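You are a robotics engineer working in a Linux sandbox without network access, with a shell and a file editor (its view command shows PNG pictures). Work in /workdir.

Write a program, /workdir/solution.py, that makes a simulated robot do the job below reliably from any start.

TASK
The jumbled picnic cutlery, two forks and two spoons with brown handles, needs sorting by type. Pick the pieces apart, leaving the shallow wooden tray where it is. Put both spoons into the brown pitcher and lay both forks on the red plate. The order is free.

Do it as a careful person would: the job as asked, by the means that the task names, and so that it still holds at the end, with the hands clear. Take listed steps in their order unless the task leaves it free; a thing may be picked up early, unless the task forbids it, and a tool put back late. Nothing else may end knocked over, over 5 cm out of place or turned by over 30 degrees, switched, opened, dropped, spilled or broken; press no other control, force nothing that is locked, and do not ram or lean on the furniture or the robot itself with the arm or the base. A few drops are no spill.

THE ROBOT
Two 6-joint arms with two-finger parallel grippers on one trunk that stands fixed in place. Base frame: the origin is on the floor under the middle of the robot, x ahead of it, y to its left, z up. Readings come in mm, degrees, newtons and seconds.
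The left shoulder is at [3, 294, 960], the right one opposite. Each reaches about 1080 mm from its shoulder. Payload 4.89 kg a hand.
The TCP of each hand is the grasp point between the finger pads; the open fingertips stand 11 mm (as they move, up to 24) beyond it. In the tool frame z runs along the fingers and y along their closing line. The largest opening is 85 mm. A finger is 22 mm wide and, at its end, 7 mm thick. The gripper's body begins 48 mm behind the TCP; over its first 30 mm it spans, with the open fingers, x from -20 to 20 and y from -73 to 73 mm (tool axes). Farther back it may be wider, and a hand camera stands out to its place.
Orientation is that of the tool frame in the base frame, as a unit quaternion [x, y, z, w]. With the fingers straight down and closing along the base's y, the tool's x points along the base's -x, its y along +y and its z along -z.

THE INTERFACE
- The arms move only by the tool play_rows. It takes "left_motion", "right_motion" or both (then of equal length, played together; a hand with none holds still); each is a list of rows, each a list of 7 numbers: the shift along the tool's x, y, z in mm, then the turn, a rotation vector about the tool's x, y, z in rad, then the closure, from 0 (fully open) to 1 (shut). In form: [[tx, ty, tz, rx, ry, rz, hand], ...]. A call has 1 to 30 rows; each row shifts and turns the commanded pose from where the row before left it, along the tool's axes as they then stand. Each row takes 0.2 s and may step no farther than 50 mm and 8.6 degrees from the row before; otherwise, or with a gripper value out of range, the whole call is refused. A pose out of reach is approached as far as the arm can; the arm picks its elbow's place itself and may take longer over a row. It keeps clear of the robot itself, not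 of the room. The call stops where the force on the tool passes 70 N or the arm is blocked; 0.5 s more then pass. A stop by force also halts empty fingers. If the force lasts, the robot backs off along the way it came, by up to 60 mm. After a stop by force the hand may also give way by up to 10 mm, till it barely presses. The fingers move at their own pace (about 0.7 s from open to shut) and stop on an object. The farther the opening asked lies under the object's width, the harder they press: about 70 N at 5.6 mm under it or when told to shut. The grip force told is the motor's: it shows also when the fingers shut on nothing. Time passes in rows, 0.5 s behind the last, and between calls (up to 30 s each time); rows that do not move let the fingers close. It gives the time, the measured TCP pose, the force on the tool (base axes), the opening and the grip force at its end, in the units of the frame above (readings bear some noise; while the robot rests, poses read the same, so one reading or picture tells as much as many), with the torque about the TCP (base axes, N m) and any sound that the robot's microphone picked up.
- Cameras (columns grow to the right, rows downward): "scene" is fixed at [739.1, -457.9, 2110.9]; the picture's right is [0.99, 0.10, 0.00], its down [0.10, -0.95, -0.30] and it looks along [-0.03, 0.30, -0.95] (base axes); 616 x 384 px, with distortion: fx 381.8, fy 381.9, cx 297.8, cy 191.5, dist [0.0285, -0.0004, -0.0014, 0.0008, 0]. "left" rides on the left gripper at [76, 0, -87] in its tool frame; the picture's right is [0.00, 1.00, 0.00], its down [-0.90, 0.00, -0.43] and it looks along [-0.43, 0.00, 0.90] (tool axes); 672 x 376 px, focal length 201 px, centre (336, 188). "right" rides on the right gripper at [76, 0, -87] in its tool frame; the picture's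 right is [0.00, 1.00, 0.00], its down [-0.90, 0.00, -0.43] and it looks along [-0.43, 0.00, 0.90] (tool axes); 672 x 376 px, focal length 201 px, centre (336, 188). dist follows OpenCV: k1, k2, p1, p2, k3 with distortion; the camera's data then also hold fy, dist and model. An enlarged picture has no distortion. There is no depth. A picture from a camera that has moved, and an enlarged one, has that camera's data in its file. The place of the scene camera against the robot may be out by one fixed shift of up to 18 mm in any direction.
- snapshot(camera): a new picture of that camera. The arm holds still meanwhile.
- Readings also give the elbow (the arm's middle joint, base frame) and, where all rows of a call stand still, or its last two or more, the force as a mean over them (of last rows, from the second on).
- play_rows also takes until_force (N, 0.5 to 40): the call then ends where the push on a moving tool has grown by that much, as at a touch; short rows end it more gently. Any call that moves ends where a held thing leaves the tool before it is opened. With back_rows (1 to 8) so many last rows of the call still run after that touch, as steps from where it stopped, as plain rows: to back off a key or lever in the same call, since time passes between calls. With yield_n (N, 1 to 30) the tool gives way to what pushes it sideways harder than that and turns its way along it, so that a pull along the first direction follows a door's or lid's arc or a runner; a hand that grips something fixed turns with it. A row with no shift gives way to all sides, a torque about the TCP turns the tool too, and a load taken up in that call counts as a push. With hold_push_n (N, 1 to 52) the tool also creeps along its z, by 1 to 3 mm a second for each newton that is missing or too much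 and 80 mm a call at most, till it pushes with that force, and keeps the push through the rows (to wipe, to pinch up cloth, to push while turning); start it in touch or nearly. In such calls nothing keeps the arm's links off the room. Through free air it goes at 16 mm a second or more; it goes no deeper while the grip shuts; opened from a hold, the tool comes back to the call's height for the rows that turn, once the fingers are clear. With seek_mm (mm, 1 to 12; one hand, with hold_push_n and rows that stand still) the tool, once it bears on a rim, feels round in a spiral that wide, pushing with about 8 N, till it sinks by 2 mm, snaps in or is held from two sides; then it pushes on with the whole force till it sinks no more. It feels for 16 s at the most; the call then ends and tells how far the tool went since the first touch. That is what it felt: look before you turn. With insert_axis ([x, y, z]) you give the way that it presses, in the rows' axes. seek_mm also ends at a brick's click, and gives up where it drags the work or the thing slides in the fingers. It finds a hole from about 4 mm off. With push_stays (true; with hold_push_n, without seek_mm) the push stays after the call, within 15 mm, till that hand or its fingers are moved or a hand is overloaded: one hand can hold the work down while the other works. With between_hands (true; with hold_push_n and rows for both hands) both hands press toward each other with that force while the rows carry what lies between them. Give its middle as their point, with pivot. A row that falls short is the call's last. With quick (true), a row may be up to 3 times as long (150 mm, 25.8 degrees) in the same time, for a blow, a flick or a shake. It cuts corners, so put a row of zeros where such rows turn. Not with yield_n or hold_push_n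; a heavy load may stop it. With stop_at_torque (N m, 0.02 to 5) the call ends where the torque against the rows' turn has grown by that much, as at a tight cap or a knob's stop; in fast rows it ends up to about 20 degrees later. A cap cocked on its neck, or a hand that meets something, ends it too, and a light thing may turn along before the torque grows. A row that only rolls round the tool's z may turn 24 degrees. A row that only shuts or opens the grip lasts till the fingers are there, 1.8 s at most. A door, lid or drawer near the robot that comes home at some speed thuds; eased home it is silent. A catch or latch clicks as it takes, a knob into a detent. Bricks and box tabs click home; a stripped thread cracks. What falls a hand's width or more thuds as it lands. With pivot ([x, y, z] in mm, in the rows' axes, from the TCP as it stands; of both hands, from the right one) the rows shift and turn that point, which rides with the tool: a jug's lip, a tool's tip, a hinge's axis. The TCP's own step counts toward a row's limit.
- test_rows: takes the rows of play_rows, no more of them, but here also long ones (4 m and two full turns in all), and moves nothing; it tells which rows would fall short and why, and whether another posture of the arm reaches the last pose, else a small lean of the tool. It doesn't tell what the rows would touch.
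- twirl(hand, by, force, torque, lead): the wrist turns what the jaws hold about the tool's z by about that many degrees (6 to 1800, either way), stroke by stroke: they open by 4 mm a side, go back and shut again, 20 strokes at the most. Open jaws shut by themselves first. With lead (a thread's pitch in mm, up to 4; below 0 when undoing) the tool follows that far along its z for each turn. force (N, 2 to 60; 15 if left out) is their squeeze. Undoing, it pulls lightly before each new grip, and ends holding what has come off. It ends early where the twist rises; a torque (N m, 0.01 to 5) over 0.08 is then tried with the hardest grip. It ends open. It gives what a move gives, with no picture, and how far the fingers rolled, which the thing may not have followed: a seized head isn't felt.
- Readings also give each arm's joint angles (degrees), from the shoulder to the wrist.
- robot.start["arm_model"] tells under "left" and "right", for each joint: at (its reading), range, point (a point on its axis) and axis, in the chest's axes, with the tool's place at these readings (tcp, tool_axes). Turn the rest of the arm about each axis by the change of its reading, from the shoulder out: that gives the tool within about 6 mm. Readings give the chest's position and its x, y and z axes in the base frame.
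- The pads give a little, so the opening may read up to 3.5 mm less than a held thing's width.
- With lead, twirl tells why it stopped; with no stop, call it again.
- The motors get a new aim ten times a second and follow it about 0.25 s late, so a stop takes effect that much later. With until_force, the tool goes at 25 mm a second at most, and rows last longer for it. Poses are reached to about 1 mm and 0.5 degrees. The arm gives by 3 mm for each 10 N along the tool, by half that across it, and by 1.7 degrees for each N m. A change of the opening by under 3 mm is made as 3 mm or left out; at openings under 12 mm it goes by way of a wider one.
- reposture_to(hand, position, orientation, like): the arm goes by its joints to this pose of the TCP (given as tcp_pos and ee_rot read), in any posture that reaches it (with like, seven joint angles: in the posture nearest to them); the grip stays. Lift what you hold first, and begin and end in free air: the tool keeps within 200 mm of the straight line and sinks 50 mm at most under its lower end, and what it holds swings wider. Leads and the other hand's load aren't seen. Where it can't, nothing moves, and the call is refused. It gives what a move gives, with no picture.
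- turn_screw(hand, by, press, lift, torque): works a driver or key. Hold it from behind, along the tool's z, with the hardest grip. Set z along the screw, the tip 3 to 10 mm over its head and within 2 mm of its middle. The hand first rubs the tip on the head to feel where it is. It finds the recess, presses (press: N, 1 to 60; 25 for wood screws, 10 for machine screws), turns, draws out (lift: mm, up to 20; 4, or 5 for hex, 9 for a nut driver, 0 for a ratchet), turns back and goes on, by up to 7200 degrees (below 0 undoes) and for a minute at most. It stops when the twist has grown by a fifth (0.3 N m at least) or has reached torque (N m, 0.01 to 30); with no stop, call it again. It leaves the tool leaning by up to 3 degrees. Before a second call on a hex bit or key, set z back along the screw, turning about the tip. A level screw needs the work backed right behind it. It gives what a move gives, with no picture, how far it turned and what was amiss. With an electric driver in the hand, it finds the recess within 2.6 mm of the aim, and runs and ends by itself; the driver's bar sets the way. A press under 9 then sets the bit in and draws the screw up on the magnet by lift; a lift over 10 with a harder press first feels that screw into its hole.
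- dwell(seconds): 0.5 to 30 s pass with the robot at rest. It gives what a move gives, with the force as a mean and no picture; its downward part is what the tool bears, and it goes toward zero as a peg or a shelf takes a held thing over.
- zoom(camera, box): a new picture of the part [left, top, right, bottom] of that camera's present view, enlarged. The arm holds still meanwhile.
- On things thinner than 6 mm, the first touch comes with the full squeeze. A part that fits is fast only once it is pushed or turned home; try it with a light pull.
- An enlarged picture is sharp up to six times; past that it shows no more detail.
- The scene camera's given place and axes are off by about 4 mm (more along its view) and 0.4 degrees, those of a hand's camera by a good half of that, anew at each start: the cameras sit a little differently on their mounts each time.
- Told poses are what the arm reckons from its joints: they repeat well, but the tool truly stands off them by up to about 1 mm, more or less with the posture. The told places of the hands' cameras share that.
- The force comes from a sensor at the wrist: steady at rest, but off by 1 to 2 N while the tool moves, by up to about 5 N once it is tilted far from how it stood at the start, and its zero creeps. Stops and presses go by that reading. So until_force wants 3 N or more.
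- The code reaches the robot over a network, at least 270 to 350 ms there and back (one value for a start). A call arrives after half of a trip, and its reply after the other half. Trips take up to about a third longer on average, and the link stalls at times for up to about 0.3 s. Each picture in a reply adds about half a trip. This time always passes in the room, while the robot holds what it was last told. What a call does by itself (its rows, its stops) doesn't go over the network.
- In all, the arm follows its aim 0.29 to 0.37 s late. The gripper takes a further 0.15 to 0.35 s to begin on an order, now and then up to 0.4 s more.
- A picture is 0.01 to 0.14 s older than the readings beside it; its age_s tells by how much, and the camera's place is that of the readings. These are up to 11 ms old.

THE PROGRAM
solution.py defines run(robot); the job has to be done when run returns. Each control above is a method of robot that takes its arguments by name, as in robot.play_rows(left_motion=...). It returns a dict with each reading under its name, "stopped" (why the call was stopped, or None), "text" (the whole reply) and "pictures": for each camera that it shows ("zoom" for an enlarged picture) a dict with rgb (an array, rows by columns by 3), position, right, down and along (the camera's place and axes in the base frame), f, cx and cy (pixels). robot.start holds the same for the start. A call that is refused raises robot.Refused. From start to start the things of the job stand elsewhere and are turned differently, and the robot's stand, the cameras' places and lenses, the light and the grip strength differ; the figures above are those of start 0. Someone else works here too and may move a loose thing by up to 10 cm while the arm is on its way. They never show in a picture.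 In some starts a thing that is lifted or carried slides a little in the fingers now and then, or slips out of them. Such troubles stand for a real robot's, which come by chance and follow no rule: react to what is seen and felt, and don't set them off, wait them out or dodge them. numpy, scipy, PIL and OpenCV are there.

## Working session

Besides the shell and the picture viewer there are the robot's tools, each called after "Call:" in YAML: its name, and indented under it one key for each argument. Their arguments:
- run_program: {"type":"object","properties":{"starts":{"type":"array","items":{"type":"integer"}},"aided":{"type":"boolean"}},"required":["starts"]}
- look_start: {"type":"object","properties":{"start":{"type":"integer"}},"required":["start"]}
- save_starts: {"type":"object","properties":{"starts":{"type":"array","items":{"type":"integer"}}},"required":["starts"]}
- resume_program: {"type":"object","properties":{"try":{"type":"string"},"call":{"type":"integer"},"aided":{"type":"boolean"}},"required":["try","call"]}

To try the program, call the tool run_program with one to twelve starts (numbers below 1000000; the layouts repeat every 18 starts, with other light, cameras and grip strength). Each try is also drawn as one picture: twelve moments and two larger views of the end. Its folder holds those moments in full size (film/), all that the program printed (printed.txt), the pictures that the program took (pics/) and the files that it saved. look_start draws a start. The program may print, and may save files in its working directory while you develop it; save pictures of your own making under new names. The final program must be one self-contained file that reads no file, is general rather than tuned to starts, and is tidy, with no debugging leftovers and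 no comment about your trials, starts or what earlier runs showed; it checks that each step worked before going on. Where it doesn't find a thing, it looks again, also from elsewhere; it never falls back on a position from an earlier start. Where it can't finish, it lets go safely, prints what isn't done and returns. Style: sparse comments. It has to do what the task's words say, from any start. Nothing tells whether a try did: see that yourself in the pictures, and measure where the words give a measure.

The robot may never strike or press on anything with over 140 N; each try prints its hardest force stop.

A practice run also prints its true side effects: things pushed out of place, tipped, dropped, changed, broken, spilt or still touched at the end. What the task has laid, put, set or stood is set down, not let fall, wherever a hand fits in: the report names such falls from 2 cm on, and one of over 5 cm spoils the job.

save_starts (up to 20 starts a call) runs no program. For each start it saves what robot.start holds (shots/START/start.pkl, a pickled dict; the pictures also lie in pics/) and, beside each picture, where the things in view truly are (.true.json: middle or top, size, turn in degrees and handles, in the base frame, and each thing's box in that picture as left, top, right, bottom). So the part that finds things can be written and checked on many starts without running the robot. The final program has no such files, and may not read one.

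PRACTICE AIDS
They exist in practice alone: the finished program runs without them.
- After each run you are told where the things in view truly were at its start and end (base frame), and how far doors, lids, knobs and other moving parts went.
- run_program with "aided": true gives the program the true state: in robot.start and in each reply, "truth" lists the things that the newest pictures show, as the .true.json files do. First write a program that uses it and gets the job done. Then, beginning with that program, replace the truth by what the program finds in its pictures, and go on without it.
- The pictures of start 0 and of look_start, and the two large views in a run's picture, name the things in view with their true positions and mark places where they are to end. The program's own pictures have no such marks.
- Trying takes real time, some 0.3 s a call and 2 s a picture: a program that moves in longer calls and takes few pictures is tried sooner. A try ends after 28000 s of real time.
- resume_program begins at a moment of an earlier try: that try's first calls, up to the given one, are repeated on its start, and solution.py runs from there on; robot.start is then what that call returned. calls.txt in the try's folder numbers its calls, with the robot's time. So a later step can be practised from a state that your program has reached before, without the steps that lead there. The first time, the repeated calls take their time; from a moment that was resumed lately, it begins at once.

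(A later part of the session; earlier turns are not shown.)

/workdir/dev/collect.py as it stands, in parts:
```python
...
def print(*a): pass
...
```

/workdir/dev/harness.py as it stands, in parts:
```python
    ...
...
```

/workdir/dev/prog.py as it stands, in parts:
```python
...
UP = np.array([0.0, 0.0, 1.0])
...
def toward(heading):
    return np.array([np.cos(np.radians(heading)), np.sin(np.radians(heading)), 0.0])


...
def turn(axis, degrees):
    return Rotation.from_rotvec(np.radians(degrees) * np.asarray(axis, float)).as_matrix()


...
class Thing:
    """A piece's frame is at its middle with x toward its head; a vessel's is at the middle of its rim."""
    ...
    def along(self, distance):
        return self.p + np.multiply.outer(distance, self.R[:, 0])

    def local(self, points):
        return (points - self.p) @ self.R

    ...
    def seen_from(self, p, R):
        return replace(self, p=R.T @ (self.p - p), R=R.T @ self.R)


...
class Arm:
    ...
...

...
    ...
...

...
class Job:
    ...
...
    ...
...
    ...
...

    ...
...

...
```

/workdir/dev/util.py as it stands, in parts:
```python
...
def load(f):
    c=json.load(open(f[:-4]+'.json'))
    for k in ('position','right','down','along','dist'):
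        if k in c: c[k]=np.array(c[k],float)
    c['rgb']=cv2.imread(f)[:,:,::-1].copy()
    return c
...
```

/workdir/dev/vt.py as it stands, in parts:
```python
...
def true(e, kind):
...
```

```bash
    tones, seen = zip(*(view.sample(line + k * step * tangents[:, None], view.tone) for k in (-2, 0, 2)))
    mean = sum(tones) / 3
    over = ((mean[:, 2:] - mean[:, :-2]) ** 2).sum(-1)
    beside = (((tones[0] - tones[2]) / 2)[:, 1:-1] ** 2).sum(-1)
    return offsets[1:-1], np.maximum(over - 2 * beside, 0), np.all(seen, axis=(0, 2))


def support(thing, views):
    """For each part of the outline, the share of its visible points that lie on an edge."""
    outline = OUTLINES[thing.kind]
    parts = outline[:, 6].astype(int)
    hits = counts = 0
    for view in views:
        reach = 0.6 * max(0.01 * np.abs(outline[:, :2]).max(), view.pixel_size(thing.p))
        _, strength, seen = edge_profiles(thing, view, reach)
        peak = strength.max(1)
        hits = hits + np.bincount(parts, seen * peak / (peak + 0.05 ** 2))
        counts = counts + np.bincount(parts, seen)
    return hits / np.maximum(counts, 0.3 * np.bincount(parts))


def rating(thing, views):
    parts = support(thing, views)
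    return float(parts.mean() + parts.min()) / 2


def fit(thing, views, give, widths=(4.0, 2.5, 1.5, 1.0, 0.7)):
    """Draws the outline onto the edges; give is the leeway along, then about, the thing's own axes."""
    stiffness = 1 / (np.r_[give[:3], np.radians(give[3:])] + 1e-4) ** 2
    moved = np.zeros(6)
    for width in np.repeat(widths, 3):
        normal_matrix, pull = np.diag(stiffness), -stiffness * moved
        for view in views:
            sigma = max(width, 0.8 * view.pixel_size(thing.p))
            points, normals, tangents = silhouette(thing, view)
            offsets, strength, seen = edge_profiles(thing, view, 2.5 * sigma)
            peak = strength.max(1, keepdims=True)
            votes = (strength / (peak + 0.05 ** 2)) ** 1.5 * np.exp(-0.5 * (offsets / sigma) ** 2)
            miss = votes @ offsets / (votes.sum(1) + 1e-6)
            sheet = np.cross(points - view.position, tangents)
            gain = sheet / ((sheet * normals).sum(1, keepdims=True) + 1e-6)
            usable = seen & (np.linalg.norm(gain, axis=1) < 4)
            weight = usable * votes.max(1) / (sigma + view.pixel_size(thing.p)) ** 2
            jacobian = np.hstack([gain @ thing.R, np.cross(points - thing.p, gain) @ thing.R])
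            normal_matrix = normal_matrix + jacobian.T @ (weight[:, None] * jacobian)
            pull = pull + jacobian.T @ (weight * miss)
        change = np.linalg.solve(normal_matrix, pull)
        moved += change
        spin = Rotation.from_rotvec(change[3:]).as_matrix()
        thing = replace(thing, p=thing.p + thing.R @ change[:3], R=thing.R @ spin)
    return replace(thing, score=rating(thing, views))


def best_first(things):
    return sorted(things, key=lambda thing: -thing.score)


def rings(middle, radii):
    return middle + np.multiply.outer(radii, [toward(heading) for heading in range(360)])


def has_its_colour(vessel, views):
    """The plate is red and the pitcher's mouth is dark, but for glare."""
    for view in views:
        rgb, seen = view.colours(rings(vessel.p, np.arange(20, 70, 10)))
        red, green, blue = rgb[seen].T
        fitting = {"tray": red >= 0, "plate": red > 0.85 * (green + blue), "pitcher": green < 60}[vessel.kind]
        if fitting.sum() > 0.2 * len(red):
            return True
    return False


def find_vessel(kind, views, middle, half, rises=(0.0,)):
    """The tray, plate or pitcher, or None. With one view its rim has to be at the height of middle."""
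    headings = np.arange(-90, 90, 3) if kind == "tray" else [0.0]
    rough = [thing for rise in rises for thing in scan(views, kind, middle + rise * UP, half, 3.5, headings, 3)]
    rough = best_first(thing for thing in rough if has_its_colour(thing, views))[:4]
    give = [10, 10, 10 if len(views) > 1 else 0, 0, 0, 4 if kind == "tray" else 0]
    found = best_first(fit(thing, views, give, (4, 3, 2, 1.5)) for thing in rough)
    return found[0] if found and found[0].score > 0.6 else None


def same_place(a, b):
    """Whether two pieces lie in line, and largely over one another."""
    ahead, aside, _ = a.local(b.along(np.array([-50, 50]))).T
    return np.abs(aside).max() < 11 and abs(ahead.mean()) < 130


def find_pieces(views, middle, half):
    """Spoons and forks near middle, from a pair of views."""
    found = []
    for kind, (view, other) in product(HEAD_HALF_WIDTH, (views, views[::-1])):
        for rough in scan([view], kind, middle, half, 2.0, np.arange(0, 360, 3), 5):
            ray = (rough.p - view.position) / (rough.p - view.position)[2]
            heights = (replace(rough, p=rough.p + rise * ray) for rise in np.arange(-18, 22, 4))
            rough = max(heights, key=lambda piece: support(piece, [other]).mean())
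            found.append(fit(rough, views, [6, 6, 6, 10, 8, 5], (3, 2, 1.5, 1)))
    pieces = []
    for piece in best_first(found):
        if piece.score > 0.55 and not any(same_place(better, piece) for better in pieces):
            pieces.append(piece)
    return pieces


def count_handles(view, pitcher):
    """Handles that lean in the pitcher show as bright bands on rings round its dark inside."""
    radii = np.arange(44, 60, 2)
    rgb, seen = view.colours(rings(pitcher.p - 55 * UP, radii))
    warmth = np.log(np.maximum(rgb @ [1, 1, -1], 0) + 10)
    bright = seen & (warmth > np.median(warmth, axis=1, keepdims=True) + 0.45)
    return round(float((bright.mean(1) * 2 * np.pi * radii).min()) / 20)
EOF
cat > dev/p2_arm.py <<'EOF'


# ---------------------------------------------------------------- arms


def tool(heading, lean):
    """Tool axes with the camera on the side of heading and the fingers leaning that way."""
    return turn(UP, heading) @ turn([0, 1, 0], -lean) @ np.diag([1.0, -1.0, -1.0])


def finger_reach(opening):
    """How far the fingertips stand beyond the TCP."""
    return np.interp(opening, [0, 20, 30, 45, 65, 85], [24, 24, 23.3, 21.5, 17.5, 11])


def hand_solids(opening):
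    """Convex solids, in the tool frame, that cover the hand in its own camera's picture."""
    gap, tip = opening / 2, finger_reach(opening)
    solids = [lattice([-38, 38], [-40, 40], [-90, -62]), lattice([-22, 22], [-30, 30], [-70, -46])]
    for side in (-1, 1):
        solids.append(np.vstack([lattice([-12, 12], [side * (gap - 0.5), side * (gap + 9)], [tip + 1]),
                                 lattice([-12, 12], [side * (gap - 0.5), side * (gap + 18)], [tip - 38])]))
        solids.append(np.vstack([lattice([-15, 15], [side * (gap - 1), side * (gap + 22)], [tip - 50, tip - 34]),
                                 lattice([-21, 21], [side * 4, side * 78], [-85, -62])]))
    return solids


def hand_points(opening):
    """Points on the fingers, body, wrist and camera, in the tool frame."""
    gap, tip = opening / 2, finger_reach(opening)
    fingers = [lattice(np.linspace(-11, 11, 5), side * np.linspace(gap, gap + 7 + back / 5, 3), [tip - back])
               for side, back in product((-1, 1), (0, 5, 10, 16, 24, 38))]
    return np.vstack([*fingers, lattice([-20, 20], np.linspace(-73, 73, 7), [-48, -78]),
                      lattice([-45, 0, 45], [-45, 0, 45], [-120, -190, -260]),
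                      lattice([52, 100], [-22, 22], [-111, -63])])


class Kinematics:
    ELBOW_UP = (20, 40, 70, 140, 90)

    def __init__(self, start, side):
        model = start["arm_model"][side]
        chest, origin = np.array(start["chest axes"], float), np.array(start["chest position"], float)
        self.moving = np.linalg.norm(model["axis"], axis=1) > 0.5
        self.zero, self.limits, points, axes = (np.array(model[key], float)[self.moving]
                                                for key in ("at", "range", "point", "axis"))
        self.points = origin + points @ chest
        self.axes = axes @ chest / np.linalg.norm(axes, axis=1, keepdims=True)
        self.tcp, self.tool_axes = origin + model["tcp"] @ chest, (model["tool_axes"] @ chest).T

    def forward(self, joints):
        """Position and axes of the tool, and a point on and the direction of each joint's axis."""
        turns = Rotation.from_rotvec(self.axes * np.radians(joints - self.zero)[:, None]).as_matrix()
        R, shift, points, axes = np.eye(3), np.zeros(3), [], []
        for point, axis, step in zip(self.points, self.axes, turns):
            points.append(R @ point + shift)
            axes.append(R @ axis)
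            R, shift = R @ step, shift + R @ (point - step @ point)
        return R @ self.tcp + shift, R @ self.tool_axes, np.array(points), np.array(axes)

    def solve(self, p, R):
        """Joint angles for this pose with the elbow up and well within all limits, or None."""
        joints = min((np.array([*self.ELBOW_UP, roll], float) for roll in (-90, 0, 90, 180)),
                     key=lambda seed: angle_between(self.forward(seed)[1], R))
        for _ in range(40):
            at, axes_at, points, axes = self.forward(joints)
            error = np.r_[p - at, 300 * Rotation.from_matrix(R @ axes_at.T).as_rotvec()]
            if np.linalg.norm(error) < 0.5:
                joints[5] = wrapped(joints[5])
                within = np.all((joints > self.limits[:, 0] + 4) & (joints < self.limits[:, 1] - 4))
                return joints if within and joints[2] > 14 and 25 < joints[4] < 155 else None
            jacobian = np.vstack([np.cross(axes, at - points).T, 300 * axes.T])
            step = np.degrees(np.linalg.solve(jacobian.T @ jacobian + 25 * np.eye(6), jacobian.T @ error))
            joints += step * min(1, 20 / np.abs(step).max())
        return None


class Arm:
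    def __init__(self, robot, side):
        self.robot, self.side = robot, side
        self.outward = 1 if side == "left" else -1
        self.kinematics = Kinematics(robot.start, side)
        self.shoulder = self.kinematics.points[0]
        self.opening = FULL_OPENING
        self.load = None
        self.read(robot.start)
        self.first_pose, self.first_view = (self.p, self.R), View(robot.start["pictures"][side])
        self.mount_errors = []

    def read(self, reply):
        self.p = np.array(reply[f"{self.side}_tcp_pos"], float)
        self.R = Rotation.from_quat(reply[f"{self.side}_ee_rot"]).as_matrix()
        self.joints = np.array(reply[f"{self.side}_joint angles"], float)[self.kinematics.moving]
        self.width = reply[f"{self.side}_width"]

    def bearing(self, point):
        return heading_of(point - self.shoulder)

    def reaches(self, p, R, rises=(0,)):
        return all(self.kinematics.solve(p + rise * UP, R) is not None for rise in rises)

    def body(self, p, R, opening=None):
        """Points on the hand and its load at this pose."""
        points = hand_points(self.width if opening is None else opening)
        return p + (np.vstack([points, piece_points(self.load)]) if self.load else points) @ R.T

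    def play(self, rows, **options):
        closure = 1 - self.opening / FULL_OPENING
        rows = [[*map(float, row), float(closure)] for row in rows]
        reply = self.robot.play_rows(**{f"{self.side}_motion": rows}, **options)
        self.read(reply)
        if self.load and self.width < HELD_WIDTHS[0]:
            raise Trouble(f"the {self.load.kind} left the fingers")
        return reply["stopped"]

    def open_to(self, opening, pause=1):
        self.opening = opening
        self.play(np.zeros((pause, 6)))

    def follow(self, poses, stride=45.0, **options):
        """Moves through the poses. With until_force, returns whether something was touched."""
        steps, p, R = [], self.p, self.R
        for next_p, next_R in poses:
            spin = Rotation.from_matrix(R.T @ next_R).as_rotvec()
            count = int(max(np.linalg.norm(next_p - p) / stride, np.degrees(np.linalg.norm(spin)) / 7.0)) + 1
            steps += [(p + (next_p - p) * share, R @ Rotation.from_rotvec(spin * share).as_matrix())
                      for share in np.arange(1, count + 1) / count]
            p, R = next_p, next_R
        for first in range(0, len(steps), 30):
            rows, p, R = [], self.p, self.R
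            for next_p, next_R in steps[first:first + 30]:
                rows.append([*(next_p - p) @ R, *Rotation.from_matrix(R.T @ next_R).as_rotvec()])
                p, R = next_p, next_R
            stopped = self.play(rows, **options)
            if stopped and "until_force" in options:
                return True
            arrived = np.linalg.norm(self.p - p) < 4.5 and angle_between(self.R, R) < 1.5
            if stopped or not (arrived or options):
                raise Trouble(f"the {self.side} arm did not get where it was sent")
        return False

    def shift(self, offset, stride=45.0, **options):
        return self.follow([(self.p + offset, self.R)], stride, **options)

    def turning(self, p, R):
        """The tool's axes on the way to a pose, turning the way round that the joints allow."""
        goal = self.kinematics.solve(p, R)
        if goal is None:
            raise Trouble(f"a place is out of the {self.side} arm's reach")
        count = int(max(np.linalg.norm(p - self.p) / 40, np.abs(goal - self.joints).max() / 6)) + 1
        between = np.linspace(self.joints, goal, count + 1)[1:-1]
        return [self.R, *(self.kinematics.forward(joints)[1] for joints in between), R]

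    def camera_place(self):
        p, R = self.first_pose
        return (self.first_view.position - p) @ R

    def view_of(self, picture, hide_load=True):
        view = View(picture)
        if self.mount_errors:
            view.position -= self.R @ np.median(self.mount_errors, axis=0)
        view.hide(self.p + solid @ self.R.T for solid in hand_solids(self.width))
        if self.load and hide_load:
            view.hide(piece_solids(self.load.carried(self.p, self.R), margin=3))
        return view

    def look_around(self):
        """The whole picture. The open fingers in it tell how the camera really sits on its mount."""
        picture = self.robot.snapshot(camera=self.side)["pictures"][self.side]
        if self.width > FULL_OPENING - 1:
            fingers = Thing("fingers", self.p, self.R[:, [1, 2, 0]])
            fingers = fit(fingers, [View(picture)], [5, 5, 5, 0, 0, 0], (3, 2, 1.2, 0.8, 0.5))
            if fingers.score > 0.4:
                self.mount_errors.append((fingers.p - self.p) @ self.R)
        return self.view_of(picture)

    def look_at(self, points, hide_load=True):
        """An enlarged picture that shows these points."""
        p, R = self.first_pose
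        pixels, size = self.first_view.project(p + (points - self.p) @ self.R @ R.T), self.first_view.size
        low = np.clip(pixels.min(0) - 4, 0, size - 60)
        high = np.clip(pixels.max(0) + 4, low + 60, size)
        reply = self.robot.zoom(camera=self.side, box=[int(edge) for edge in (*low, *high)])
        return self.view_of(reply["pictures"]["zoom"], hide_load)

    def check_load(self):
        """Finds how the held piece sits in the fingers, where it may have slid."""
        self.open_to(0)
        held = self.load.carried(self.p, self.R)
        view = self.look_at(np.vstack([held.along(np.array([-40, 130])), self.p + 30 * self.R[:, 1]]), hide_load=False)
        guesses = []
        for swing, slide in product(np.arange(-30, 31, 3), np.arange(-12, 13, 4)):
            pivot, spin = self.p + 15 * self.R[:, 2], turn(self.R[:, 1], swing)
            guess = Thing(held.kind, pivot + spin @ (held.along(slide) - pivot), spin @ held.R)
            guesses.append(replace(guess, score=support(guess, [view]).mean()))
        fits = (fit(guess, [view], [4, 2, 2, 0, 4, 2], (3, 2, 1.2, 0.7)) for guess in [held, *best_first(guesses)[:3]])
        near, *others = fits
        seen = max([replace(near, score=near.score + 0.1), *others], key=lambda piece: piece.score)
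        if seen.score > 0.6:
            self.load = seen.seen_from(self.p, self.R)
EOF
cat > dev/p3_task.py <<'EOF'


# ---------------------------------------------------------------- what is known of the counter


class Scene:
    def __init__(self):
        self.counter = 0.0
        self.vessels = {}
        self.pieces = []

    def note_vessel(self, vessel):
        self.vessels[vessel.kind] = vessel
        if vessel.kind == "tray":
            self.counter = vessel.p[2] - RIM_HEIGHT["tray"]

    def note_pieces(self, found, middle, half):
        """The pieces found in a region replace those known there."""
        elsewhere = [piece for piece in self.pieces if np.any(np.abs(piece.p - middle)[:2] > half)
                     and not any(same_place(new, piece) for new in found)]
        self.pieces = found + elsewhere

    def others(self, piece):
        return [other for other in self.pieces if other is not piece]

    def outside_tray(self, points):
        return beyond(*(np.abs(self.vessels["tray"].local(points)[:, :2]) - TRAY_HALF).T)

    def gap_below(self, points):
        """How far the points can sink until one meets the counter, the tray's floor or the plate."""
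        ground = np.zeros(len(points))
        if self.vessels:
            ground = np.interp(plan_distance(points, self.vessels["plate"].p), *PLATE_PROFILE)
            ground[self.outside_tray(points) < 0] = TRAY_FLOOR
        return float((points[:, 2] - self.counter - ground).min())

    def clearance(self, points, pieces):
        """How far the points keep from the tray's walls, the pitcher and these pieces, or from under them."""
        distances = [np.full(len(points), np.inf)]
        if self.vessels:
            tray, pitcher = self.vessels["tray"], self.vessels["pitcher"]
            off_wall = np.abs(self.outside_tray(points) + TRAY_WALL / 2) - TRAY_WALL / 2
            distances.append(beyond(off_wall, points[:, 2] - tray.p[2] - 1))
            distances.append(beyond(plan_distance(points, pitcher.p) - PITCHER_BELLY, points[:, 2] - pitcher.p[2]))
        for piece in pieces:
            ahead, aside, _ = ((points - piece.p) @ turn(UP, piece.heading)).T
            over_axis = points[:, 2] - piece.along(ahead)[:, 2]
            for start, end, wide, high in sections(piece.kind):
                off_side = beyond(np.abs(ahead - (start + end) / 2) - (end - start) / 2, np.abs(aside) - wide)
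                distances.append(beyond(off_side, over_axis - high))
        return float(np.min(distances))

    def room(self, points):
        return min(self.gap_below(points), self.clearance(points, self.pieces))

    def is_covered(self, piece):
        """Whether another piece lies across this one."""
        reach = np.linspace(-HALF_LENGTH, HALF_LENGTH, 40)
        for other in self.others(piece):
            mine, theirs = piece.along(reach)[:, None], other.along(reach)[None]
            close = plan_distance(mine, theirs) < 8
            if close.any() and (theirs - mine)[..., 2][close].mean() > 1:
                return True
        return False

    def lies_on_plate(self, piece):
        ends = piece.along(np.array([-HALF_LENGTH, HALF_LENGTH]))
        within = plan_distance(ends, self.vessels["plate"].p).max() < PLATE_RADIUS - 6
        return within and piece.p[2] < self.counter + 30

    def laid_forks(self):
        return [piece for piece in self.pieces
                if piece.kind == "fork" and piece.score > 0.65 and self.lies_on_plate(piece)]


# ---------------------------------------------------------------- the job

# Lean and the camera's side (0 toward the head) make a style; along lists the places on the handle to try.
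Style = namedtuple("Style", "lean side along")
Grasp = namedtuple("Grasp", "arm style p R opening room cost")

END_STYLES = [Style(lean, 0, (-68, -76, -60)) for lean in (45, 39)]
MIDDLE_STYLES = [Style(lean, side, (-28, -18, -40, -54, -68, -80))
                 for lean, side in ((25, 0), (38, 0), (12, 0), (-12, 180), (-24, 180), (0, 0), (-12, 0), (-24, 0),
                                    (12, 180), (25, 180))]
PITCHER_SPOTS = ((4, 16), (6, -32), (6, 32), (24, -18), (24, 18))
LOOKOUT_SHIFTS = ((0, 0, 0), (60, 110, 0), (-40, -110, 30))
HOVER = 25.0
ROUNDS = 40


class Job:
    def __init__(self, robot):
        self.robot = robot
        self.arms = [Arm(robot, "left"), Arm(robot, "right")]
        self.busy = list(self.arms)
        self.scene = Scene()
        self.surveys = self.searches = self.setbacks = 0
        self.needs_survey = True
        self.spoons_lifted = self.spoons_inside = 0
        self.chance = np.random.default_rng(0)

    # ------------------------------------------------------------ moving

    def travel(self, arm, p, R):
        """Goes up as far as needed, over, and down."""
        turning = arm.turning(p, R)
        for level in min(arm.p[2], p[2]) + np.arange(0, 450, 20):
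            start, end = (np.r_[point[:2], max(point[2], level)] for point in (arm.p, p))
            course = list(zip(np.linspace(start, end, len(turning)), turning))
            if all(self.scene.room(arm.body(*pose)) > 25 for pose in course):
                arm.follow([*course, (p, R)])
                return
        raise Trouble("there is no free way")

    def park(self, arm):
        self.travel(arm, np.array([450.0, 480 * arm.outward, 1300]), tool(180, -20))
        self.busy.remove(arm)

    def work_with(self, arm):
        for other in [other for other in self.busy if other is not arm]:
            self.park(other)
        self.busy = [arm]
        if not arm.load:
            arm.opening = FULL_OPENING

    def nearest_arms(self, point):
        return sorted(self.arms, key=lambda arm: plan_distance(arm.shoulder, point) - 250 * (self.busy == [arm]))

    def back_off(self):
        for arm in self.busy:
            arm.load, load = None, arm.load
            arm.play(np.zeros((3, 6)))
            if load and arm.width > HELD_WIDTHS[0]:
                arm.load = load
            if self.scene.room(arm.body(arm.p, arm.R)) < 50:
                arm.shift(60 * UP, stride=15)

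    # ------------------------------------------------------------ looking

    def survey(self):
        """Finds the tray, the plate and the pitcher from high up, each time from another place."""
        shift = LOOKOUT_SHIFTS[self.surveys % len(LOOKOUT_SHIFTS)]
        self.surveys += 1
        order = self.busy + [arm for arm in self.arms if arm not in self.busy]
        self.busy = list(order)
        for arm in order:
            arm.opening = 0 if arm.load else FULL_OPENING
            self.travel(arm, np.add([650.0, 200 * arm.outward, 1330], shift), tool(180 - 10 * arm.outward, -28))
        views = [arm.look_around() for arm in self.arms]
        middle, half = np.array([870.0, 0, 900]), (350, 550)
        middle[2] = busiest_level(views, middle, half)
        found = {kind: find_vessel(kind, views, middle + height * UP, half, np.arange(-35, 10, 7))
                 for kind, height in RIM_HEIGHT.items()}
        for kind in found:
            if found[kind] is None:
                raise Trouble(f"the {kind} is not to be seen")
        for vessel in found.values():
            self.scene.note_vessel(vessel)
        self.needs_survey = False

    def refind(self, kind, views):
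        """Finds a vessel again, and returns how far it is from where it was."""
        old = self.scene.vessels[kind]
        middle = np.r_[old.p[:2], self.scene.counter + RIM_HEIGHT[kind]]
        new = find_vessel(kind, views, middle, (125, 125))
        if new is None:
            self.needs_survey = True
            raise Trouble(f"the {kind} is not where it was")
        self.scene.note_vessel(new)
        return plan_distance(new.p, old.p)

    def viewpoints(self, point, distances, slants, aim, spread):
        """An arm and its poses for seeing the point from above, aim degrees off the fingers' direction."""
        for slant, distance, arm, swing in product(slants, distances, self.nearest_arms(point), (28, -28)):
            heading = arm.bearing(point) + swing * arm.outward
            R = tool(heading, slant + aim)
            p = point - distance * tool(heading, slant)[:, 2] - R @ arm.camera_place()
            places = [p + aside * R[:, 1] for aside in spread]
            if all(arm.reaches(p, R) and self.scene.room(arm.body(p, R, FULL_OPENING)) > 25 for p in places):
                return arm, places, R
        raise Trouble("there is no place to look from")

    def inspect(self, kind):
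        """Looks at the tray or the plate from two places, and notes the pieces on and beside it."""
        middle = self.scene.vessels[kind].p
        arm, places, R = self.viewpoints(middle, (330, 400), (20, 30, 40), 12, (-50, 50))
        self.work_with(arm)
        views = []
        for p in places:
            self.travel(arm, p, R)
            views.append(arm.look_at(rings(middle, [185])[0]))
        if self.refind(kind, views) > 40:
            raise Trouble(f"the {kind} has been moved")
        middle, half = np.r_[middle[:2], self.scene.counter + 20], (150, 150)
        self.scene.note_pieces(find_pieces(views, middle, half), middle, half)

    def count_spoons(self):
        pitcher = self.scene.vessels["pitcher"]
        arm, (p,), R = self.viewpoints(pitcher.p, (230,), (5, 10, 15), 36, (0,))
        self.work_with(arm)
        self.travel(arm, p, R)
        view = arm.look_at(rings(pitcher.p, [110])[0])
        if self.refind("pitcher", [view]) > 25:
            raise Trouble("the pitcher has been moved")
        self.spoons_inside = min(count_handles(view, self.scene.vessels["pitcher"]), self.spoons_lifted)

    def search(self):
        """Goes over the whole counter round the vessels for pieces."""
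        self.searches += 1
        self.survey()
        places = np.array([vessel.p for vessel in self.scene.vessels.values()])
        low, high = places.min(0) - 80, places.max(0) + 80
        xs, ys = (np.linspace(a, b, int((b - a) / 260) + 2) for a, b in zip(low[:2], high[:2]))
        for middle in lattice(xs, ys, [self.scene.counter + 16]):
            views = [arm.look_at(rings(middle, [230])[0]) for arm in self.arms]
            found = [piece for piece in find_pieces(views, middle, (135, 135))
                     if not any(same_place(known, piece) for known in self.scene.pieces)]
            self.scene.pieces += found

    # ------------------------------------------------------------ planning

    def grasp_in_style(self, arm, piece, style):
        """The grip on the handle that leaves the fingers the most room, with a liking for deep, wide grips."""
        R = tool(piece.heading + style.side, style.lean)
        corner = R @ [-11 * np.sign(style.lean), 0, finger_reach(25)]
        others, options = self.scene.others(piece), []
        for opening, aside in ((30, 0), (26, 0), (26, 2), (26, -2), (23, 0), (23, 1.5), (23, -1.5)):
            hand = hand_points(opening) @ R.T
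            for (rank, along), depth in product(enumerate(style.along), (9, 6.5, 4.5, 3)):
                p = piece.along(along) - depth * UP + aside * R[:, 1] - corner
                if depth > 4.5 and self.scene.gap_below(p + hand) < 1:
                    continue
                room = self.scene.clearance(p + hand, others)
                cost = 0.25 * rank + 0.08 * (30 - opening) + 0.2 * abs(aside) + 0.25 * max(7 - depth, 0) - 0.02 * depth
                cost += (depth < 4) - min(room, 3.5) + self.chance.uniform(0, 0.3 * self.setbacks)
                options.append(Grasp(arm, style, p, R, opening, room, cost))
        return min(options, key=lambda grasp: grasp.cost)

    def choose_grasp(self, piece):
        """A grasp from which the piece can go to its place, else one from which it can be laid better."""
        direct = END_STYLES if piece.kind == "spoon" else MIDDLE_STYLES
        for styles, to_goal in ((direct, True), (MIDDLE_STYLES, False)):
            for style, arm in product(styles, self.nearest_arms(piece.p)):
                R = tool(piece.heading + style.side, style.lean)
                if not arm.reaches(piece.along(style.along[0]), R, rises=(0, 110)):
                    continue
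                grasp = self.grasp_in_style(arm, piece, style)
                load = piece.seen_from(grasp.p, grasp.R)
                poses = self.goal_poses(arm, load) if to_goal else self.tray_poses(arm, load, piece)
                if grasp.room > 0.5 and next(poses, None):
                    return grasp
        return None

    def goal_poses(self, arm, load):
        return self.pitcher_poses(arm, load) if load.kind == "spoon" else self.plate_poses(arm, load)

    def pitcher_poses(self, arm, load):
        """Tool poses at which the held spoon stands on the pitcher's floor, with the hand still outside."""
        pitcher, tip = self.scene.vessels["pitcher"], load.along(HALF_LENGTH)
        droop = np.degrees(np.arctan2(load.R[0, 0], load.R[2, 0]))
        sunk = PITCHER_DEPTH - np.linalg.norm(tip)
        if not (28 < droop < 58 and sunk < 22):
            return
        spots = np.roll(PITCHER_SPOTS, -self.spoons_inside - self.setbacks, axis=0)
        for (ahead, aside), swing in product(spots, (7, 20, -6)):
            heading = arm.bearing(pitcher.p) + swing * arm.outward
            R = tool(heading + 180, -np.clip(droop + 3, 42, 50))
            p = pitcher.p + turn(UP, heading) @ [ahead + max(sunk - 6, 0), aside, -PITCHER_DEPTH] - R @ tip
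            if arm.reaches(p, R, rises=(0, PITCHER_DEPTH + HOVER)):
                yield p, R

    def resting_poses(self, arm, load, places, pieces):
        """Tool poses at which the held piece lies free at these places (middle, heading)."""
        points = np.vstack([hand_points(30), piece_points(load)])
        for middle, heading in places:
            R = turn(UP, heading) @ load.R.T
            p = middle - R @ load.p
            p = p - self.scene.gap_below(p + points @ R.T) * UP
            if self.scene.clearance(p + points @ R.T, pieces) > 5 and arm.reaches(p, R, rises=(0, 70)):
                yield p, R

    def plate_poses(self, arm, load):
        plate = self.scene.vessels["plate"]
        headings = [fork.heading for fork in self.scene.laid_forks()]
        headings += [arm.bearing(plate.p) + swing * arm.outward for swing in (25, 45, -25, 0, 205, 180, 155)]
        places = ((plate.p + aside * arm.outward * toward(heading + 90), heading)
                  for heading, aside in product(headings, (22, -22, 34, -34, 0, 46, -46)))
        return self.resting_poses(arm, load, places, self.scene.pieces)

    def tray_poses(self, arm, load, piece=None):
        """Places in the tray, those first from which the arm nearest to its goal takes the piece most easily."""
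        tray, goal = self.scene.vessels["tray"], self.scene.vessels["pitcher" if load.kind == "spoon" else "plate"]
        taker = min(self.arms, key=lambda other: plan_distance(other.shoulder, goal.p))
        easiest = taker.bearing(tray.p) + 30 * taker.outward
        headings = sorted(tray.heading + np.arange(0, 360, 10), key=lambda heading: abs(wrapped(heading - easiest)))
        places = ((tray.p + tray.R @ [ahead, aside, 0], heading)
                  for heading, aside, ahead in product(headings, (0, 25, -25, 50, -50), (0, 25, -25)))
        return self.resting_poses(arm, load, places, self.scene.others(piece))

    # ------------------------------------------------------------ handling

    def measure(self, piece, views):
        """The piece as close views show it, with its neighbours and the tray brought up to date."""
        give = [8, 8, 8, 10, 6, 6]
        seen = best_first(fit(replace(piece, kind=kind), views, give) for kind in HEAD_HALF_WIDTH)[0]
        self.scene.pieces.remove(piece)
        if seen.kind != piece.kind or min(seen.score, rating(seen, views[-1:])) < 0.55:
            raise Trouble(f"the {piece.kind} is not where it was")
        self.scene.pieces = [seen] + [fit(other, views, [2, 2, 2, 2, 1, 1], (2, 1.5, 1)) for other in self.scene.pieces]
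        if self.scene.outside_tray(seen.p[None])[0] < 0:
            self.scene.note_vessel(fit(self.scene.vessels["tray"], views, [3, 3, 3, 0, 0, 0.5], (2.5, 1.5, 1, 0.7)))
        return seen

    def pick(self, piece, grasp):
        arm = grasp.arm
        self.work_with(arm)
        sides = (grasp.p + 100 * UP + aside * grasp.R[:, 1] for aside in (50, -50, 0))
        sides = sorted(sides, key=lambda p: -min(self.scene.room(arm.body(p, grasp.R, FULL_OPENING)), 40))
        self.travel(arm, next((p for p in sides if arm.reaches(p, grasp.R)), sides[-1]), grasp.R)
        surroundings = np.vstack(piece_solids(piece, margin=25))
        views = [arm.look_at(surroundings)]
        if fit(piece, views, [5, 5, 2, 10, 3, 4]).score < 0.5:
            self.scene.pieces.remove(piece)
            raise Trouble(f"the {piece.kind} is not where it was")
        arm.open_to(grasp.opening)
        self.travel(arm, grasp.p + (HOVER + 5) * UP, grasp.R)
        piece = self.measure(piece, [*views, arm.look_at(surroundings)])
        grasp = self.grasp_in_style(arm, piece, grasp.style)
        if grasp.room < -0.5:
            raise Trouble(f"there is no room for the fingers beside the {piece.kind}")
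        arm.opening = grasp.opening
        arm.follow([(grasp.p + (HOVER - 5) * UP, grasp.R)] * 3)
        if arm.follow([(grasp.p, grasp.R)], stride=3, until_force=4):
            if arm.p[2] > grasp.p[2] + 5:
                raise Trouble(f"the fingers met something beside the {piece.kind}")
            arm.shift(UP)
        arm.open_to(0)
        if not HELD_WIDTHS[0] < arm.width < HELD_WIDTHS[1]:
            arm.open_to(max(grasp.opening, arm.width + 8))
            raise Trouble(f"the fingers did not close on the {piece.kind}'s handle")
        self.scene.pieces.remove(piece)
        self.spoons_lifted += piece.kind == "spoon"
        load = Thing(piece.kind, piece.p, turn(UP, piece.heading) @ turn([0, 1, 0], -np.degrees(np.arcsin(piece.R[2, 0]))))
        arm.load = load.seen_from(arm.p, arm.R)
        arm.load.p[1] = 0
        arm.shift(70 * UP, stride=15)

    def drag(self, piece):
        """Slides a piece that is hemmed in toward more room, with the shut fingertips on its handle."""
        others = self.scene.others(piece)
        shifts = (25 * toward(piece.heading + angle) for angle in range(0, 360, 45))
        shift = max(shifts, key=lambda shift: self.scene.clearance(piece_points(piece) + shift, others)
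                    + self.scene.clearance(piece_solids(piece, margin=12)[0] + shift, others))
        for lean, side, arm in product((20, 35, 0, -20), (0, 180), self.nearest_arms(piece.p)):
            R = tool(piece.heading + side, lean)
            p = piece.along(-35) + HANDLE_HALF_HEIGHT * UP - R @ [-11 * np.sign(lean), 0, finger_reach(0)]
            if arm.reaches(p, R, rises=(0, 60)) and self.scene.clearance(arm.body(p, R, 0), others) > 0:
                self.work_with(arm)
                arm.open_to(0)
                self.travel(arm, p + HOVER * UP, R)
                if arm.shift(-(HOVER + 6) * UP, stride=3, until_force=3):
                    arm.shift(shift, stride=3, hold_push_n=5)
                arm.shift(60 * UP, stride=15)
                return
        raise Trouble(f"the {piece.kind} is out of reach")

    def let_go(self, arm):
        arm.load = None
        arm.open_to(29, pause=3)

    def put_in_pitcher(self, arm):
        p, R = next(self.pitcher_poses(arm, arm.load))
        entry = (PITCHER_DEPTH + HOVER) * UP
        self.travel(arm, p + entry - 130 * toward(heading_of(R[:, 2])), R)
        arm.check_load()
        self.refind("pitcher", [arm.look_around()])
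        p, R = next(self.pitcher_poses(arm, arm.load), (None, None))
        if p is None:
            raise Trouble("the spoon can't be brought into the pitcher as it is held")
        arm.follow([(p + entry, R)])
        blocked = (arm.follow([(p + 110 * UP, R)], stride=8, until_force=3)
                   or self.refind("pitcher", [arm.look_around()]) > 12
                   or arm.follow([(p + 30 * UP, R)], stride=8, until_force=3))
        touched = blocked or arm.follow([(p - 15 * UP, R)], stride=2.5, until_force=3)
        if blocked or not touched or arm.p[2] > p[2] + 14:
            arm.follow([(p + entry, R)], stride=15)
            raise Trouble("the spoon did not reach the pitcher's floor")
        self.let_go(arm)
        arm.shift(40 * UP - 25 * R[:, 2], stride=10)
        arm.shift(60 * UP - 60 * R[:, 2])

    def set_down(self, arm, p, R):
        """Lowers the held piece until it touches, which has to be about where it is meant to."""
        arm.follow([(p + HOVER * UP, R)], stride=8, until_force=3)
        touched = arm.p[2] > p[2] + HOVER + 5 or arm.follow([(p - 15 * UP, R)], stride=2.5, until_force=3)
        if not touched or arm.p[2] > p[2] + 9:
            raise Trouble(f"the {arm.load.kind} did not come to rest")

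    def lay_on_plate(self, arm):
        for _ in range(4):
            p, R = next(self.plate_poses(arm, arm.load), (None, None))
            if p is None:
                break
            self.travel(arm, p + 70 * UP, R)
            arm.check_load()
            had_forks = self.scene.laid_forks()
            moved = self.refind("plate", [arm.look_around()])
            if moved > 12 and had_forks:
                self.inspect("plate")
            p, R = next(self.plate_poses(arm, arm.load), (None, None))
            if moved < 12 and p is not None and plan_distance(p, arm.p) < 25 and angle_between(R, arm.R) < 15:
                arm.follow([(p + 60 * UP, R)])
                self.set_down(arm, p, R)
                if self.refind("plate", [arm.look_around()]) > 15:
                    raise Trouble("the plate has been moved")
                self.let_go(arm)
                arm.shift(60 * UP, stride=15)
                return
        raise Trouble("there is no place for the fork on the plate")

    def lay_in_tray(self, arm):
        p, R = next(self.tray_poses(arm, arm.load), (None, None))
        if p is None:
            raise Trouble(f"there is no place for the {arm.load.kind} in the tray")
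        self.travel(arm, p + 60 * UP, R)
        self.set_down(arm, p, R)
        self.let_go(arm)
        arm.shift(60 * UP, stride=15)

    def deliver(self, arm):
        self.work_with(arm)
        arm.check_load()
        if self.setbacks > 6 or not next(self.goal_poses(arm, arm.load), None):
            self.lay_in_tray(arm)
        elif arm.load.kind == "spoon":
            self.put_in_pitcher(arm)
            self.count_spoons()
        else:
            self.lay_on_plate(arm)
            self.inspect("plate")
        self.setbacks = 0

    # ------------------------------------------------------------ sorting

    def lacking(self):
        return {"spoon": 2 - self.spoons_inside, "fork": 2 - len(self.scene.laid_forks())}

    def loose_pieces(self):
        """Pieces that are not in their place, the uppermost first."""
        laid, lacking = self.scene.laid_forks(), self.lacking()
        loose = [piece for piece in self.scene.pieces
                 if piece not in laid and (lacking[piece.kind] > 0 or piece.score > 0.85)]
        return sorted(loose, key=lambda piece: (piece.score < 0.7, self.scene.is_covered(piece),
                                                piece.kind == "fork", -piece.score))

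    def step(self):
        """Does the next thing, and returns whether there may be more to do."""
        if self.needs_survey:
            self.survey()
        for arm in self.arms:
            if arm.load:
                self.deliver(arm)
                return True
        self.inspect("tray")
        if not self.loose_pieces() and max(self.lacking().values()) > 0:
            self.count_spoons()
            self.inspect("plate")
            if not self.loose_pieces() and max(self.lacking().values()) > 0 and self.searches < 6:
                self.search()
                if not self.loose_pieces():
                    return True
        loose = self.loose_pieces()
        for piece in loose:
            grasp = None if piece is not loose[0] and self.scene.is_covered(piece) else self.choose_grasp(piece)
            if grasp:
                self.pick(piece, grasp)
                return True
        if loose:
            self.drag(loose[0])
        return bool(loose)

    def put_down(self, arm):
        """Gets rid of a held piece: in the tray if it can, else on what lies below."""
        try:
            self.work_with(arm)
            self.lay_in_tray(arm)
        except (Trouble, self.robot.Refused):
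            arm.shift(-(self.scene.gap_below(arm.body(arm.p, arm.R)) + 15) * UP, stride=4, until_force=3)
            self.let_go(arm)
            arm.shift(80 * UP, stride=15)

    def attempt(self, action, *arguments):
        try:
            return action(*arguments)
        except (Trouble, self.robot.Refused) as trouble:
            print(f"Setback: {trouble}.")
            self.setbacks += 1
            if action != self.back_off:
                self.attempt(self.back_off)
            return True

    def sort(self):
        for _ in range(ROUNDS):
            if not self.attempt(self.step):
                break
        for arm in self.arms:
            if arm.load:
                self.attempt(self.put_down, arm)
        for arm in list(self.busy):
            self.attempt(self.park, arm)
        lacking = self.lacking()
        for kind, place in (("spoon", "in the pitcher"), ("fork", "on the plate")):
            if lacking[kind] > 0:
                print(f"Not done: {lacking[kind]} of the two {kind}s not seen {place}.")
        if max(lacking.values()) <= 0:
            print("Both spoons are in the pitcher and both forks lie on the plate.")


def run(robot):
    Job(robot).sort()
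EOF
cat > dev/harness.py <<'EOF'


# ======== development harness ========
import pickle, time as _time, traceback as _tb
_OUT = open('out.txt', 'w'); _LOG = []; _STATE = dict(depth=0, truth=None, tag='', time=0)
np.set_printoptions(suppress=True, precision=1, linewidth=200)
def say(*a): print('  '*_STATE['depth'] + ' '.join(map(str, a)), file=_OUT, flush=True)
def _s(x):
    if isinstance(x, Thing):
        s = '%s%s h%.1f p%.1f r%.0f s%.2f' % (x.kind, np.round(x.p, 1), x.heading, -np.degrees(np.arcsin(np.clip(x.R[2, 0], -1, 1))), np.degrees(np.arcsin(np.clip(x.R[2, 1], -1, 1))), x.score)
        T = [t for t in _STATE['truth'] or [] if x.kind in t['name'] and x.kind in ('spoon', 'fork', 'plate') and np.linalg.norm(x.p) > 400]
        if T: s += ' err%s' % np.round(min((x.p - t['centre'] for t in T), key=np.linalg.norm))
        return s
    if isinstance(x, Arm): return x.side
    if isinstance(x, Grasp): return 'Grasp(%s lean%s side%s p%s open%s room%.1f)' % (x.arm.side, x.style.lean, x.style.side, np.round(x.p), x.opening, x.room)
    if isinstance(x, View): return 'V'
    if isinstance(x, (list, tuple)): return '[' + '; '.join(map(_s, x)) + ']'
    if isinstance(x, np.ndarray): return str(np.round(x)) if x.ndim == 1 else 'M'
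    if isinstance(x, float): return '%.1f' % x
    return str(x)
def _wrap(owner, name, post=None):
    f = owner[name] if isinstance(owner, dict) else getattr(owner, name)
    def g(*a, **k):
        shown = a if isinstance(owner, dict) else a[1:]
        if post is None: say('>', name, *map(_s, shown), 't=%.0f' % _STATE['time'])
        _STATE['depth'] += post is None; old = _STATE['tag']
        if post is None: _STATE['tag'] = name
        try: r = f(*a, **k)
        except Exception as e:
            say('!!', name, repr(e)); raise
        finally: _STATE['depth'] -= post is None; _STATE['tag'] = old
        if post: say('=', name, post(a, r))
        return r
    if isinstance(owner, dict): owner[name] = g
    else: setattr(owner, name, g)
for n in 'survey inspect count_spoons search pick drag put_in_pitcher lay_on_plate lay_in_tray put_down back_off park'.split(): _wrap(Job, n)
_wrap(Job, 'measure', lambda a, r: _s(r) + ' last %s counter %.1f' % (np.round(100*support(r, a[2][-1:])), a[0].scene.counter))
_wrap(Job, 'choose_grasp', lambda a, r: _s(r))
_wrap(Job, 'let_go', lambda a, r: '')
_wrap(Arm, 'check_load', lambda a, r: '%s %s droop %.1f s%.2f w%s' % (a[0].side, np.round(a[0].load.p, 1), np.degrees(np.arctan2(a[0].load.R[0, 0], a[0].load.R[2, 0])), a[0].load.score, a[0].width))
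_wrap(globals(), 'find_vessel', lambda a, r: a[0] + ' ' + _s(r))
_wrap(globals(), 'find_pieces', lambda a, r: _s(r))
_wrap(globals(), 'count_handles', lambda a, r: r)
_follow = Arm.follow
def follow(self, poses, stride=45.0, **o):
    try: r = _follow(self, poses, stride, **o)
    except Trouble as e:
        say('!! follow', self.side, 'to', _s(poses[-1][0]), 'at', _s(self.p), 'q', _s(self.joints), e, '|', _STATE.get('stopped')); raise
    if o and (r or stride < 4): say('~ follow', o, r, 'off', np.round(self.p - poses[-1][0], 1), 'F', _STATE['rep'][self.side + '_force'])
    return r
Arm.follow = follow
_view_of = Arm.view_of
def view_of(self, picture, hide_load=True):
    v = _view_of(self, picture, hide_load)
    _LOG.append(dict(tag=_STATE['tag'], side=self.side, cam={k: picture[k] for k in ('rgb', 'position', 'right', 'down', 'along', 'f', 'cx', 'cy')}, fixed=v.position, clear=np.packbits(v.clear > .5), truth=_STATE['truth'], p=self.p, R=self.R, width=self.width, load=self.load and (self.load.kind, self.load.p, self.load.R), errors=list(self.mount_errors)))
    say('# pic', len(_LOG) - 1, 'call', _STATE['calls'])
    return v
Arm.view_of = view_of
class _Robot:
    def __init__(s, r): s.r = r; s.start = r.start; s.Refused = r.Refused; _STATE['calls'] = 0
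    def __getattr__(s, n):
        def f(**k):
            rep = getattr(s.r, n)(**k); _STATE['calls'] += 1; _STATE['rep'] = rep
            if rep.get('pictures'): _STATE['truth'] = rep.get('truth')
            _STATE['time'] = rep.get('time', _STATE['time']); _STATE['stopped'] = rep.get('stopped')
            if rep.get('stopped') and 'until_force' not in k: say('STOPPED', rep['stopped'])
            if 'sound' in str(list(rep)) : say('SOUND', {k: v for k, v in rep.items() if 'sound' in k})
            return rep
        return f
def run(robot):
    try: (scenario if 'scenario' in globals() else lambda r: Job(r).sort())(_Robot(robot))
    except Exception: say(_tb.format_exc()); raise
    finally:
        say('END t=%.0f cpu=%.0f' % (_STATE['time'], _time.process_time())); pickle.dump(_LOG, open('log.pkl', 'wb'))
EOF
cat > dev/build.sh <<'EOF'
#!/bin/bash
# build.sh [final] | [scenario file]
cd /workdir
cat dev/p1_vision.py dev/p2_arm.py dev/p3_task.py > dev/prog.py
if [ "$1" = final ]; then cp dev/prog.py solution.py; else cat dev/prog.py dev/harness.py $1 > solution.py; fi
python3 -m py_compile solution.py && wc -l dev/prog.py; rm -rf __pycache__
EOF
chmod +x dev/build.sh; dev/build.sh; python3 -m pyflakes dev/prog.py 2>&1 | head; awk 'length>120' dev/prog.py
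```

```text
1110 dev/prog.py
python3.13: No module named pyflakes
        load = Thing(piece.kind, piece.p, turn(UP, piece.heading) @ turn([0, 1, 0], -np.degrees(np.arcsin(piece.R[2, 0]))))
```

```bash
cd /workdir && cat > dev/off.py <<'EOF'
import sys,pickle,json,time,glob; sys.path.insert(0,'dev')
from prog import *
np.set_printoptions(suppress=True, precision=1, linewidth=200)
class Fake:
    Refused=RuntimeError
    def __init__(s,i): s.start=pickle.load(open(f'shots/{i}/start.pkl','rb'))
def world(i):
    job=Job(Fake(i)); T={}
    for f in glob.glob(f'shots/{i}/pics/*.true.json')+glob.glob(f'shots/{i}/*.true.json'):
        d=json.load(open(f)); d=d if isinstance(d,list) else d.get('things',d)
        for t in d:
            if 'centre' in t: T[(t['name'],tuple(t['centre']))]=t
    T=list(T.values()); sc=job.scene
    for t in T:
        p=np.array(t['centre'],float)
        if t['name'] in('spoon','fork'): sc.pieces.append(Thing(t['name'],p,turn(UP,t['yaw'])@turn([0,1,0],t['tilt']),.9))
        if 'pitcher' in t['name']: p=p-32*toward(t['yaw']); z=t['foot_top_z'][0]; p[2]=z+185; sc.note_vessel(Thing('pitcher',p,np.eye(3)))
        if 'plate' in t['name']: p[2]=t['foot_top_z'][0]+18; sc.note_vessel(Thing('plate',p,np.eye(3)))
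    fk=[p for p in sc.pieces if p.kind=='fork']
    sc.note_vessel(Thing('tray',np.r_[(fk[0].p+fk[1].p)[:2]/2,z+28],fk[0].R))
    return job
EOF
cat > dev/t14.py <<'EOF'
exec(open('dev/off.py').read())
for i in range(18):
    job=world(i); sc=job.scene; t0=time.time(); out=[i,sc.vessels['tray'].p]
    for k,a in (('tray',((330,400),(20,30,40),12,(-50,50))),('plate',((330,400),(20,30,40),12,(-50,50))),('pitcher',((230,),(5,10,15),36,(0,)))):
        for b in (job.arms if k=='tray' else job.arms[:1]):
            job.busy=[b]
            try: arm,ps,R=job.viewpoints(sc.vessels[k].p,*a); out.append('%s%s%.0f'%(k[:2],arm.side[0],np.degrees(np.arcsin(R[2,0]))))
            except Trouble: out.append(k+' NONE')
    while sc.pieces:
        p=job.loose_pieces()[0]; g=job.choose_grasp(p)
        if g:
            l=p.seen_from(g.p,g.R); ok=next(job.goal_poses(g.arm,l),None)
            out.append('| %s %s L%d s%.0f z%.1f o%d r%.1f %s'%(p.kind[0],g.arm.side[0],g.style.lean,p.local(g.p+g.R@[-11,0,23.6])[0],(g.p+g.R@[-11,0,23.6]-p.along(p.local(g.p)[0]))[2],g.opening,g.room,'' if ok else 'RELAY'))
        else: out.append('| NONE')
        sc.pieces.remove(p)
    print(*out,'%.1fs'%(time.time()-t0))
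EOF
python3 dev/t14.py
```

```text
0 [ 822. -101.  920.] trl32 trr32 plr32 pil46 | s l L39 s-75 z-9.5 o30 r3.5  | s l L39 s-68 z-7.0 o26 r3.5  | f r L25 s-28 z-4.5 o30 r28.5  | f r L25 s-28 z-4.5 o30 r28.5  1.2s
1 [824.  74. 927.] trl32 trr32 pll32 pil41 | s l L45 s-75 z-9.7 o30 r3.5  | s l L45 s-68 z-7.2 o26 r3.5  | f r L25 s-28 z-4.5 o30 r28.6  | f r L25 s-28 z-4.5 o30 r28.6  0.7s
2 [747. -20. 917.] trl32 trr32 plr32 pil41 | s l L45 s-68 z-7.2 o30 r4.2  | s l L45 s-68 z-7.2 o26 r4.1  | f r L25 s-28 z-4.5 o30 r28.4  | f r L25 s-28 z-4.5 o30 r28.4  0.8s
3 [752.  30. 920.] trl32 trr32 plr32 pil41 | s l L45 s-68 z-7.2 o30 r4.2  | s l L45 s-68 z-7.2 o26 r4.1  | f r L25 s-28 z-4.5 o30 r28.4  | f r L25 s-28 z-4.5 o30 r28.4  0.8s
4 [763.   2. 912.] trl32 trr32 plr32 pil41 | s l L45 s-68 z-7.2 o30 r4.1  | s l L45 s-67 z-9.7 o23 r3.8  | f l L25 s-28 z-4.5 o30 r28.4  | f l L25 s-28 z-4.5 o30 r28.4  0.1s
5 [786.5 -47.  913. ] trl32 trr32 plr32 pil41 | s l L45 s-68 z-7.2 o30 r4.2  | s l L45 s-68 z-7.2 o26 r4.1  | f r L25 s-28 z-4.5 o30 r28.4  | f r L25 s-28 z-4.5 o30 r28.4  0.8s
6 [757.5 -73.  922. ] trl32 trr32 plr32 pil41 | s l L45 s-68 z-7.2 o30 r4.0  | s l L45 s-68 z-7.2 o26 r4.1  | f r L25 s-28 z-4.5 o30 r28.4  | f r L25 s-28 z-4.5 o30 r28.4  0.7s
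7 [825.  16. 919.] trl32 trr32 plr32 pil41 | s l L45 s-68 z-7.2 o30 r4.0  | s l L45 s-68 z-7.2 o26 r4.1  | f l L25 s-28 z-4.5 o30 r28.4  | f l L25 s-28 z-4.5 o30 r28.4  0.1s
8 [808.5   8.  920. ] trl32 trr32 plr32 pil41 | s l L45 s-68 z-7.2 o30 r4.2  | s l L45 s-68 z-7.2 o26 r3.9  | f l L25 s-28 z-4.5 o30 r28.3  | f l L25 s-28 z-4.5 o30 r28.3  0.1s
9 [743.   8. 909.] trl32 trr32 plr32 pil41 | s l L45 s-68 z-7.2 o30 r4.2  | s l L45 s-68 z-7.2 o26 r4.0  | f l L25 s-28 z-4.5 o30 r28.3  | f l L25 s-28 z-4.5 o30 r28.3  0.1s
10 [734.   2. 912.] trl32 trr32 plr32 pil41 | s l L45 s-68 z-7.2 o30 r4.0  | s l L45 s-68 z-7.2 o26 r4.0  | f r L25 s-28 z-4.5 o30 r28.3  | f r L25 s-28 z-4.5 o30 r28.3  0.8s
11 [751.5  94.5 919. ] trl32 trr32 pll32 pil41 | s l L45 s-75 z-9.7 o30 r4.8  | s l L45 s-68 z-7.2 o26 r3.5  | f l L25 s-28 z-4.5 o30 r28.9  | f l L25 s-28 z-4.5 o30 r28.9  0.1s
12 [793.5   1.  915. ] trl32 trr32 plr32 pil41 | s l L45 s-68 z-7.2 o30 r4.0  | s l L45 s-67 z-9.7 o23 r3.8  | f l L25 s-28 z-4.5 o30 r28.4  | f l L25 s-28 z-4.5 o30 r28.4  0.1s
13 [850.5  30.  927. ] trl32 trr32 plr32 pil41 | s l L45 s-68 z-7.2 o30 r4.0  | s l L45 s-68 z-7.2 o26 r4.1  | f r L25 s-28 z-4.5 o30 r28.4  | f r L25 s-28 z-4.5 o30 r28.4  0.8s
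14 [735.5  80.  911. ] trl32 trr32 pll32 pil41 | s l L45 s-68 z-7.2 o30 r4.0  | s l L45 s-68 z-7.2 o26 r3.9  | f l L25 s-28 z-4.5 o30 r28.3  | f l L25 s-28 z-4.5 o30 r28.3  0.1s
15 [807.5  41.  909. ] trl32 trr32 pll32 pil41 | s l L45 s-68 z-7.2 o30 r4.0  | s l L45 s-68 z-7.2 o30 r3.8  | f l L25 s-28 z-4.5 o30 r28.4  | f l L25 s-28 z-4.5 o30 r28.4  0.1s
16 [743.5  66.5 913. ] trl32 trr32 pll32 pil41 | s l L45 s-68 z-7.2 o30 r4.2  | s l L45 s-68 z-7.2 o26 r3.6  | f l L25 s-28 z-4.5 o30 r28.7  | f l L25 s-28 z-4.5 o30 r28.7  0.1s
17 [904.   20.5 917. ] trl32 trr32 plr32 pil46 | s l L39 s-68 z-7.0 o30 r4.0  | s l L39 s-68 z-7.0 o30 r3.9  | f r L25 s-28 z-4.5 o30 r28.7  | f r L25 s-28 z-4.5 o30 r28.7  1.2s
```

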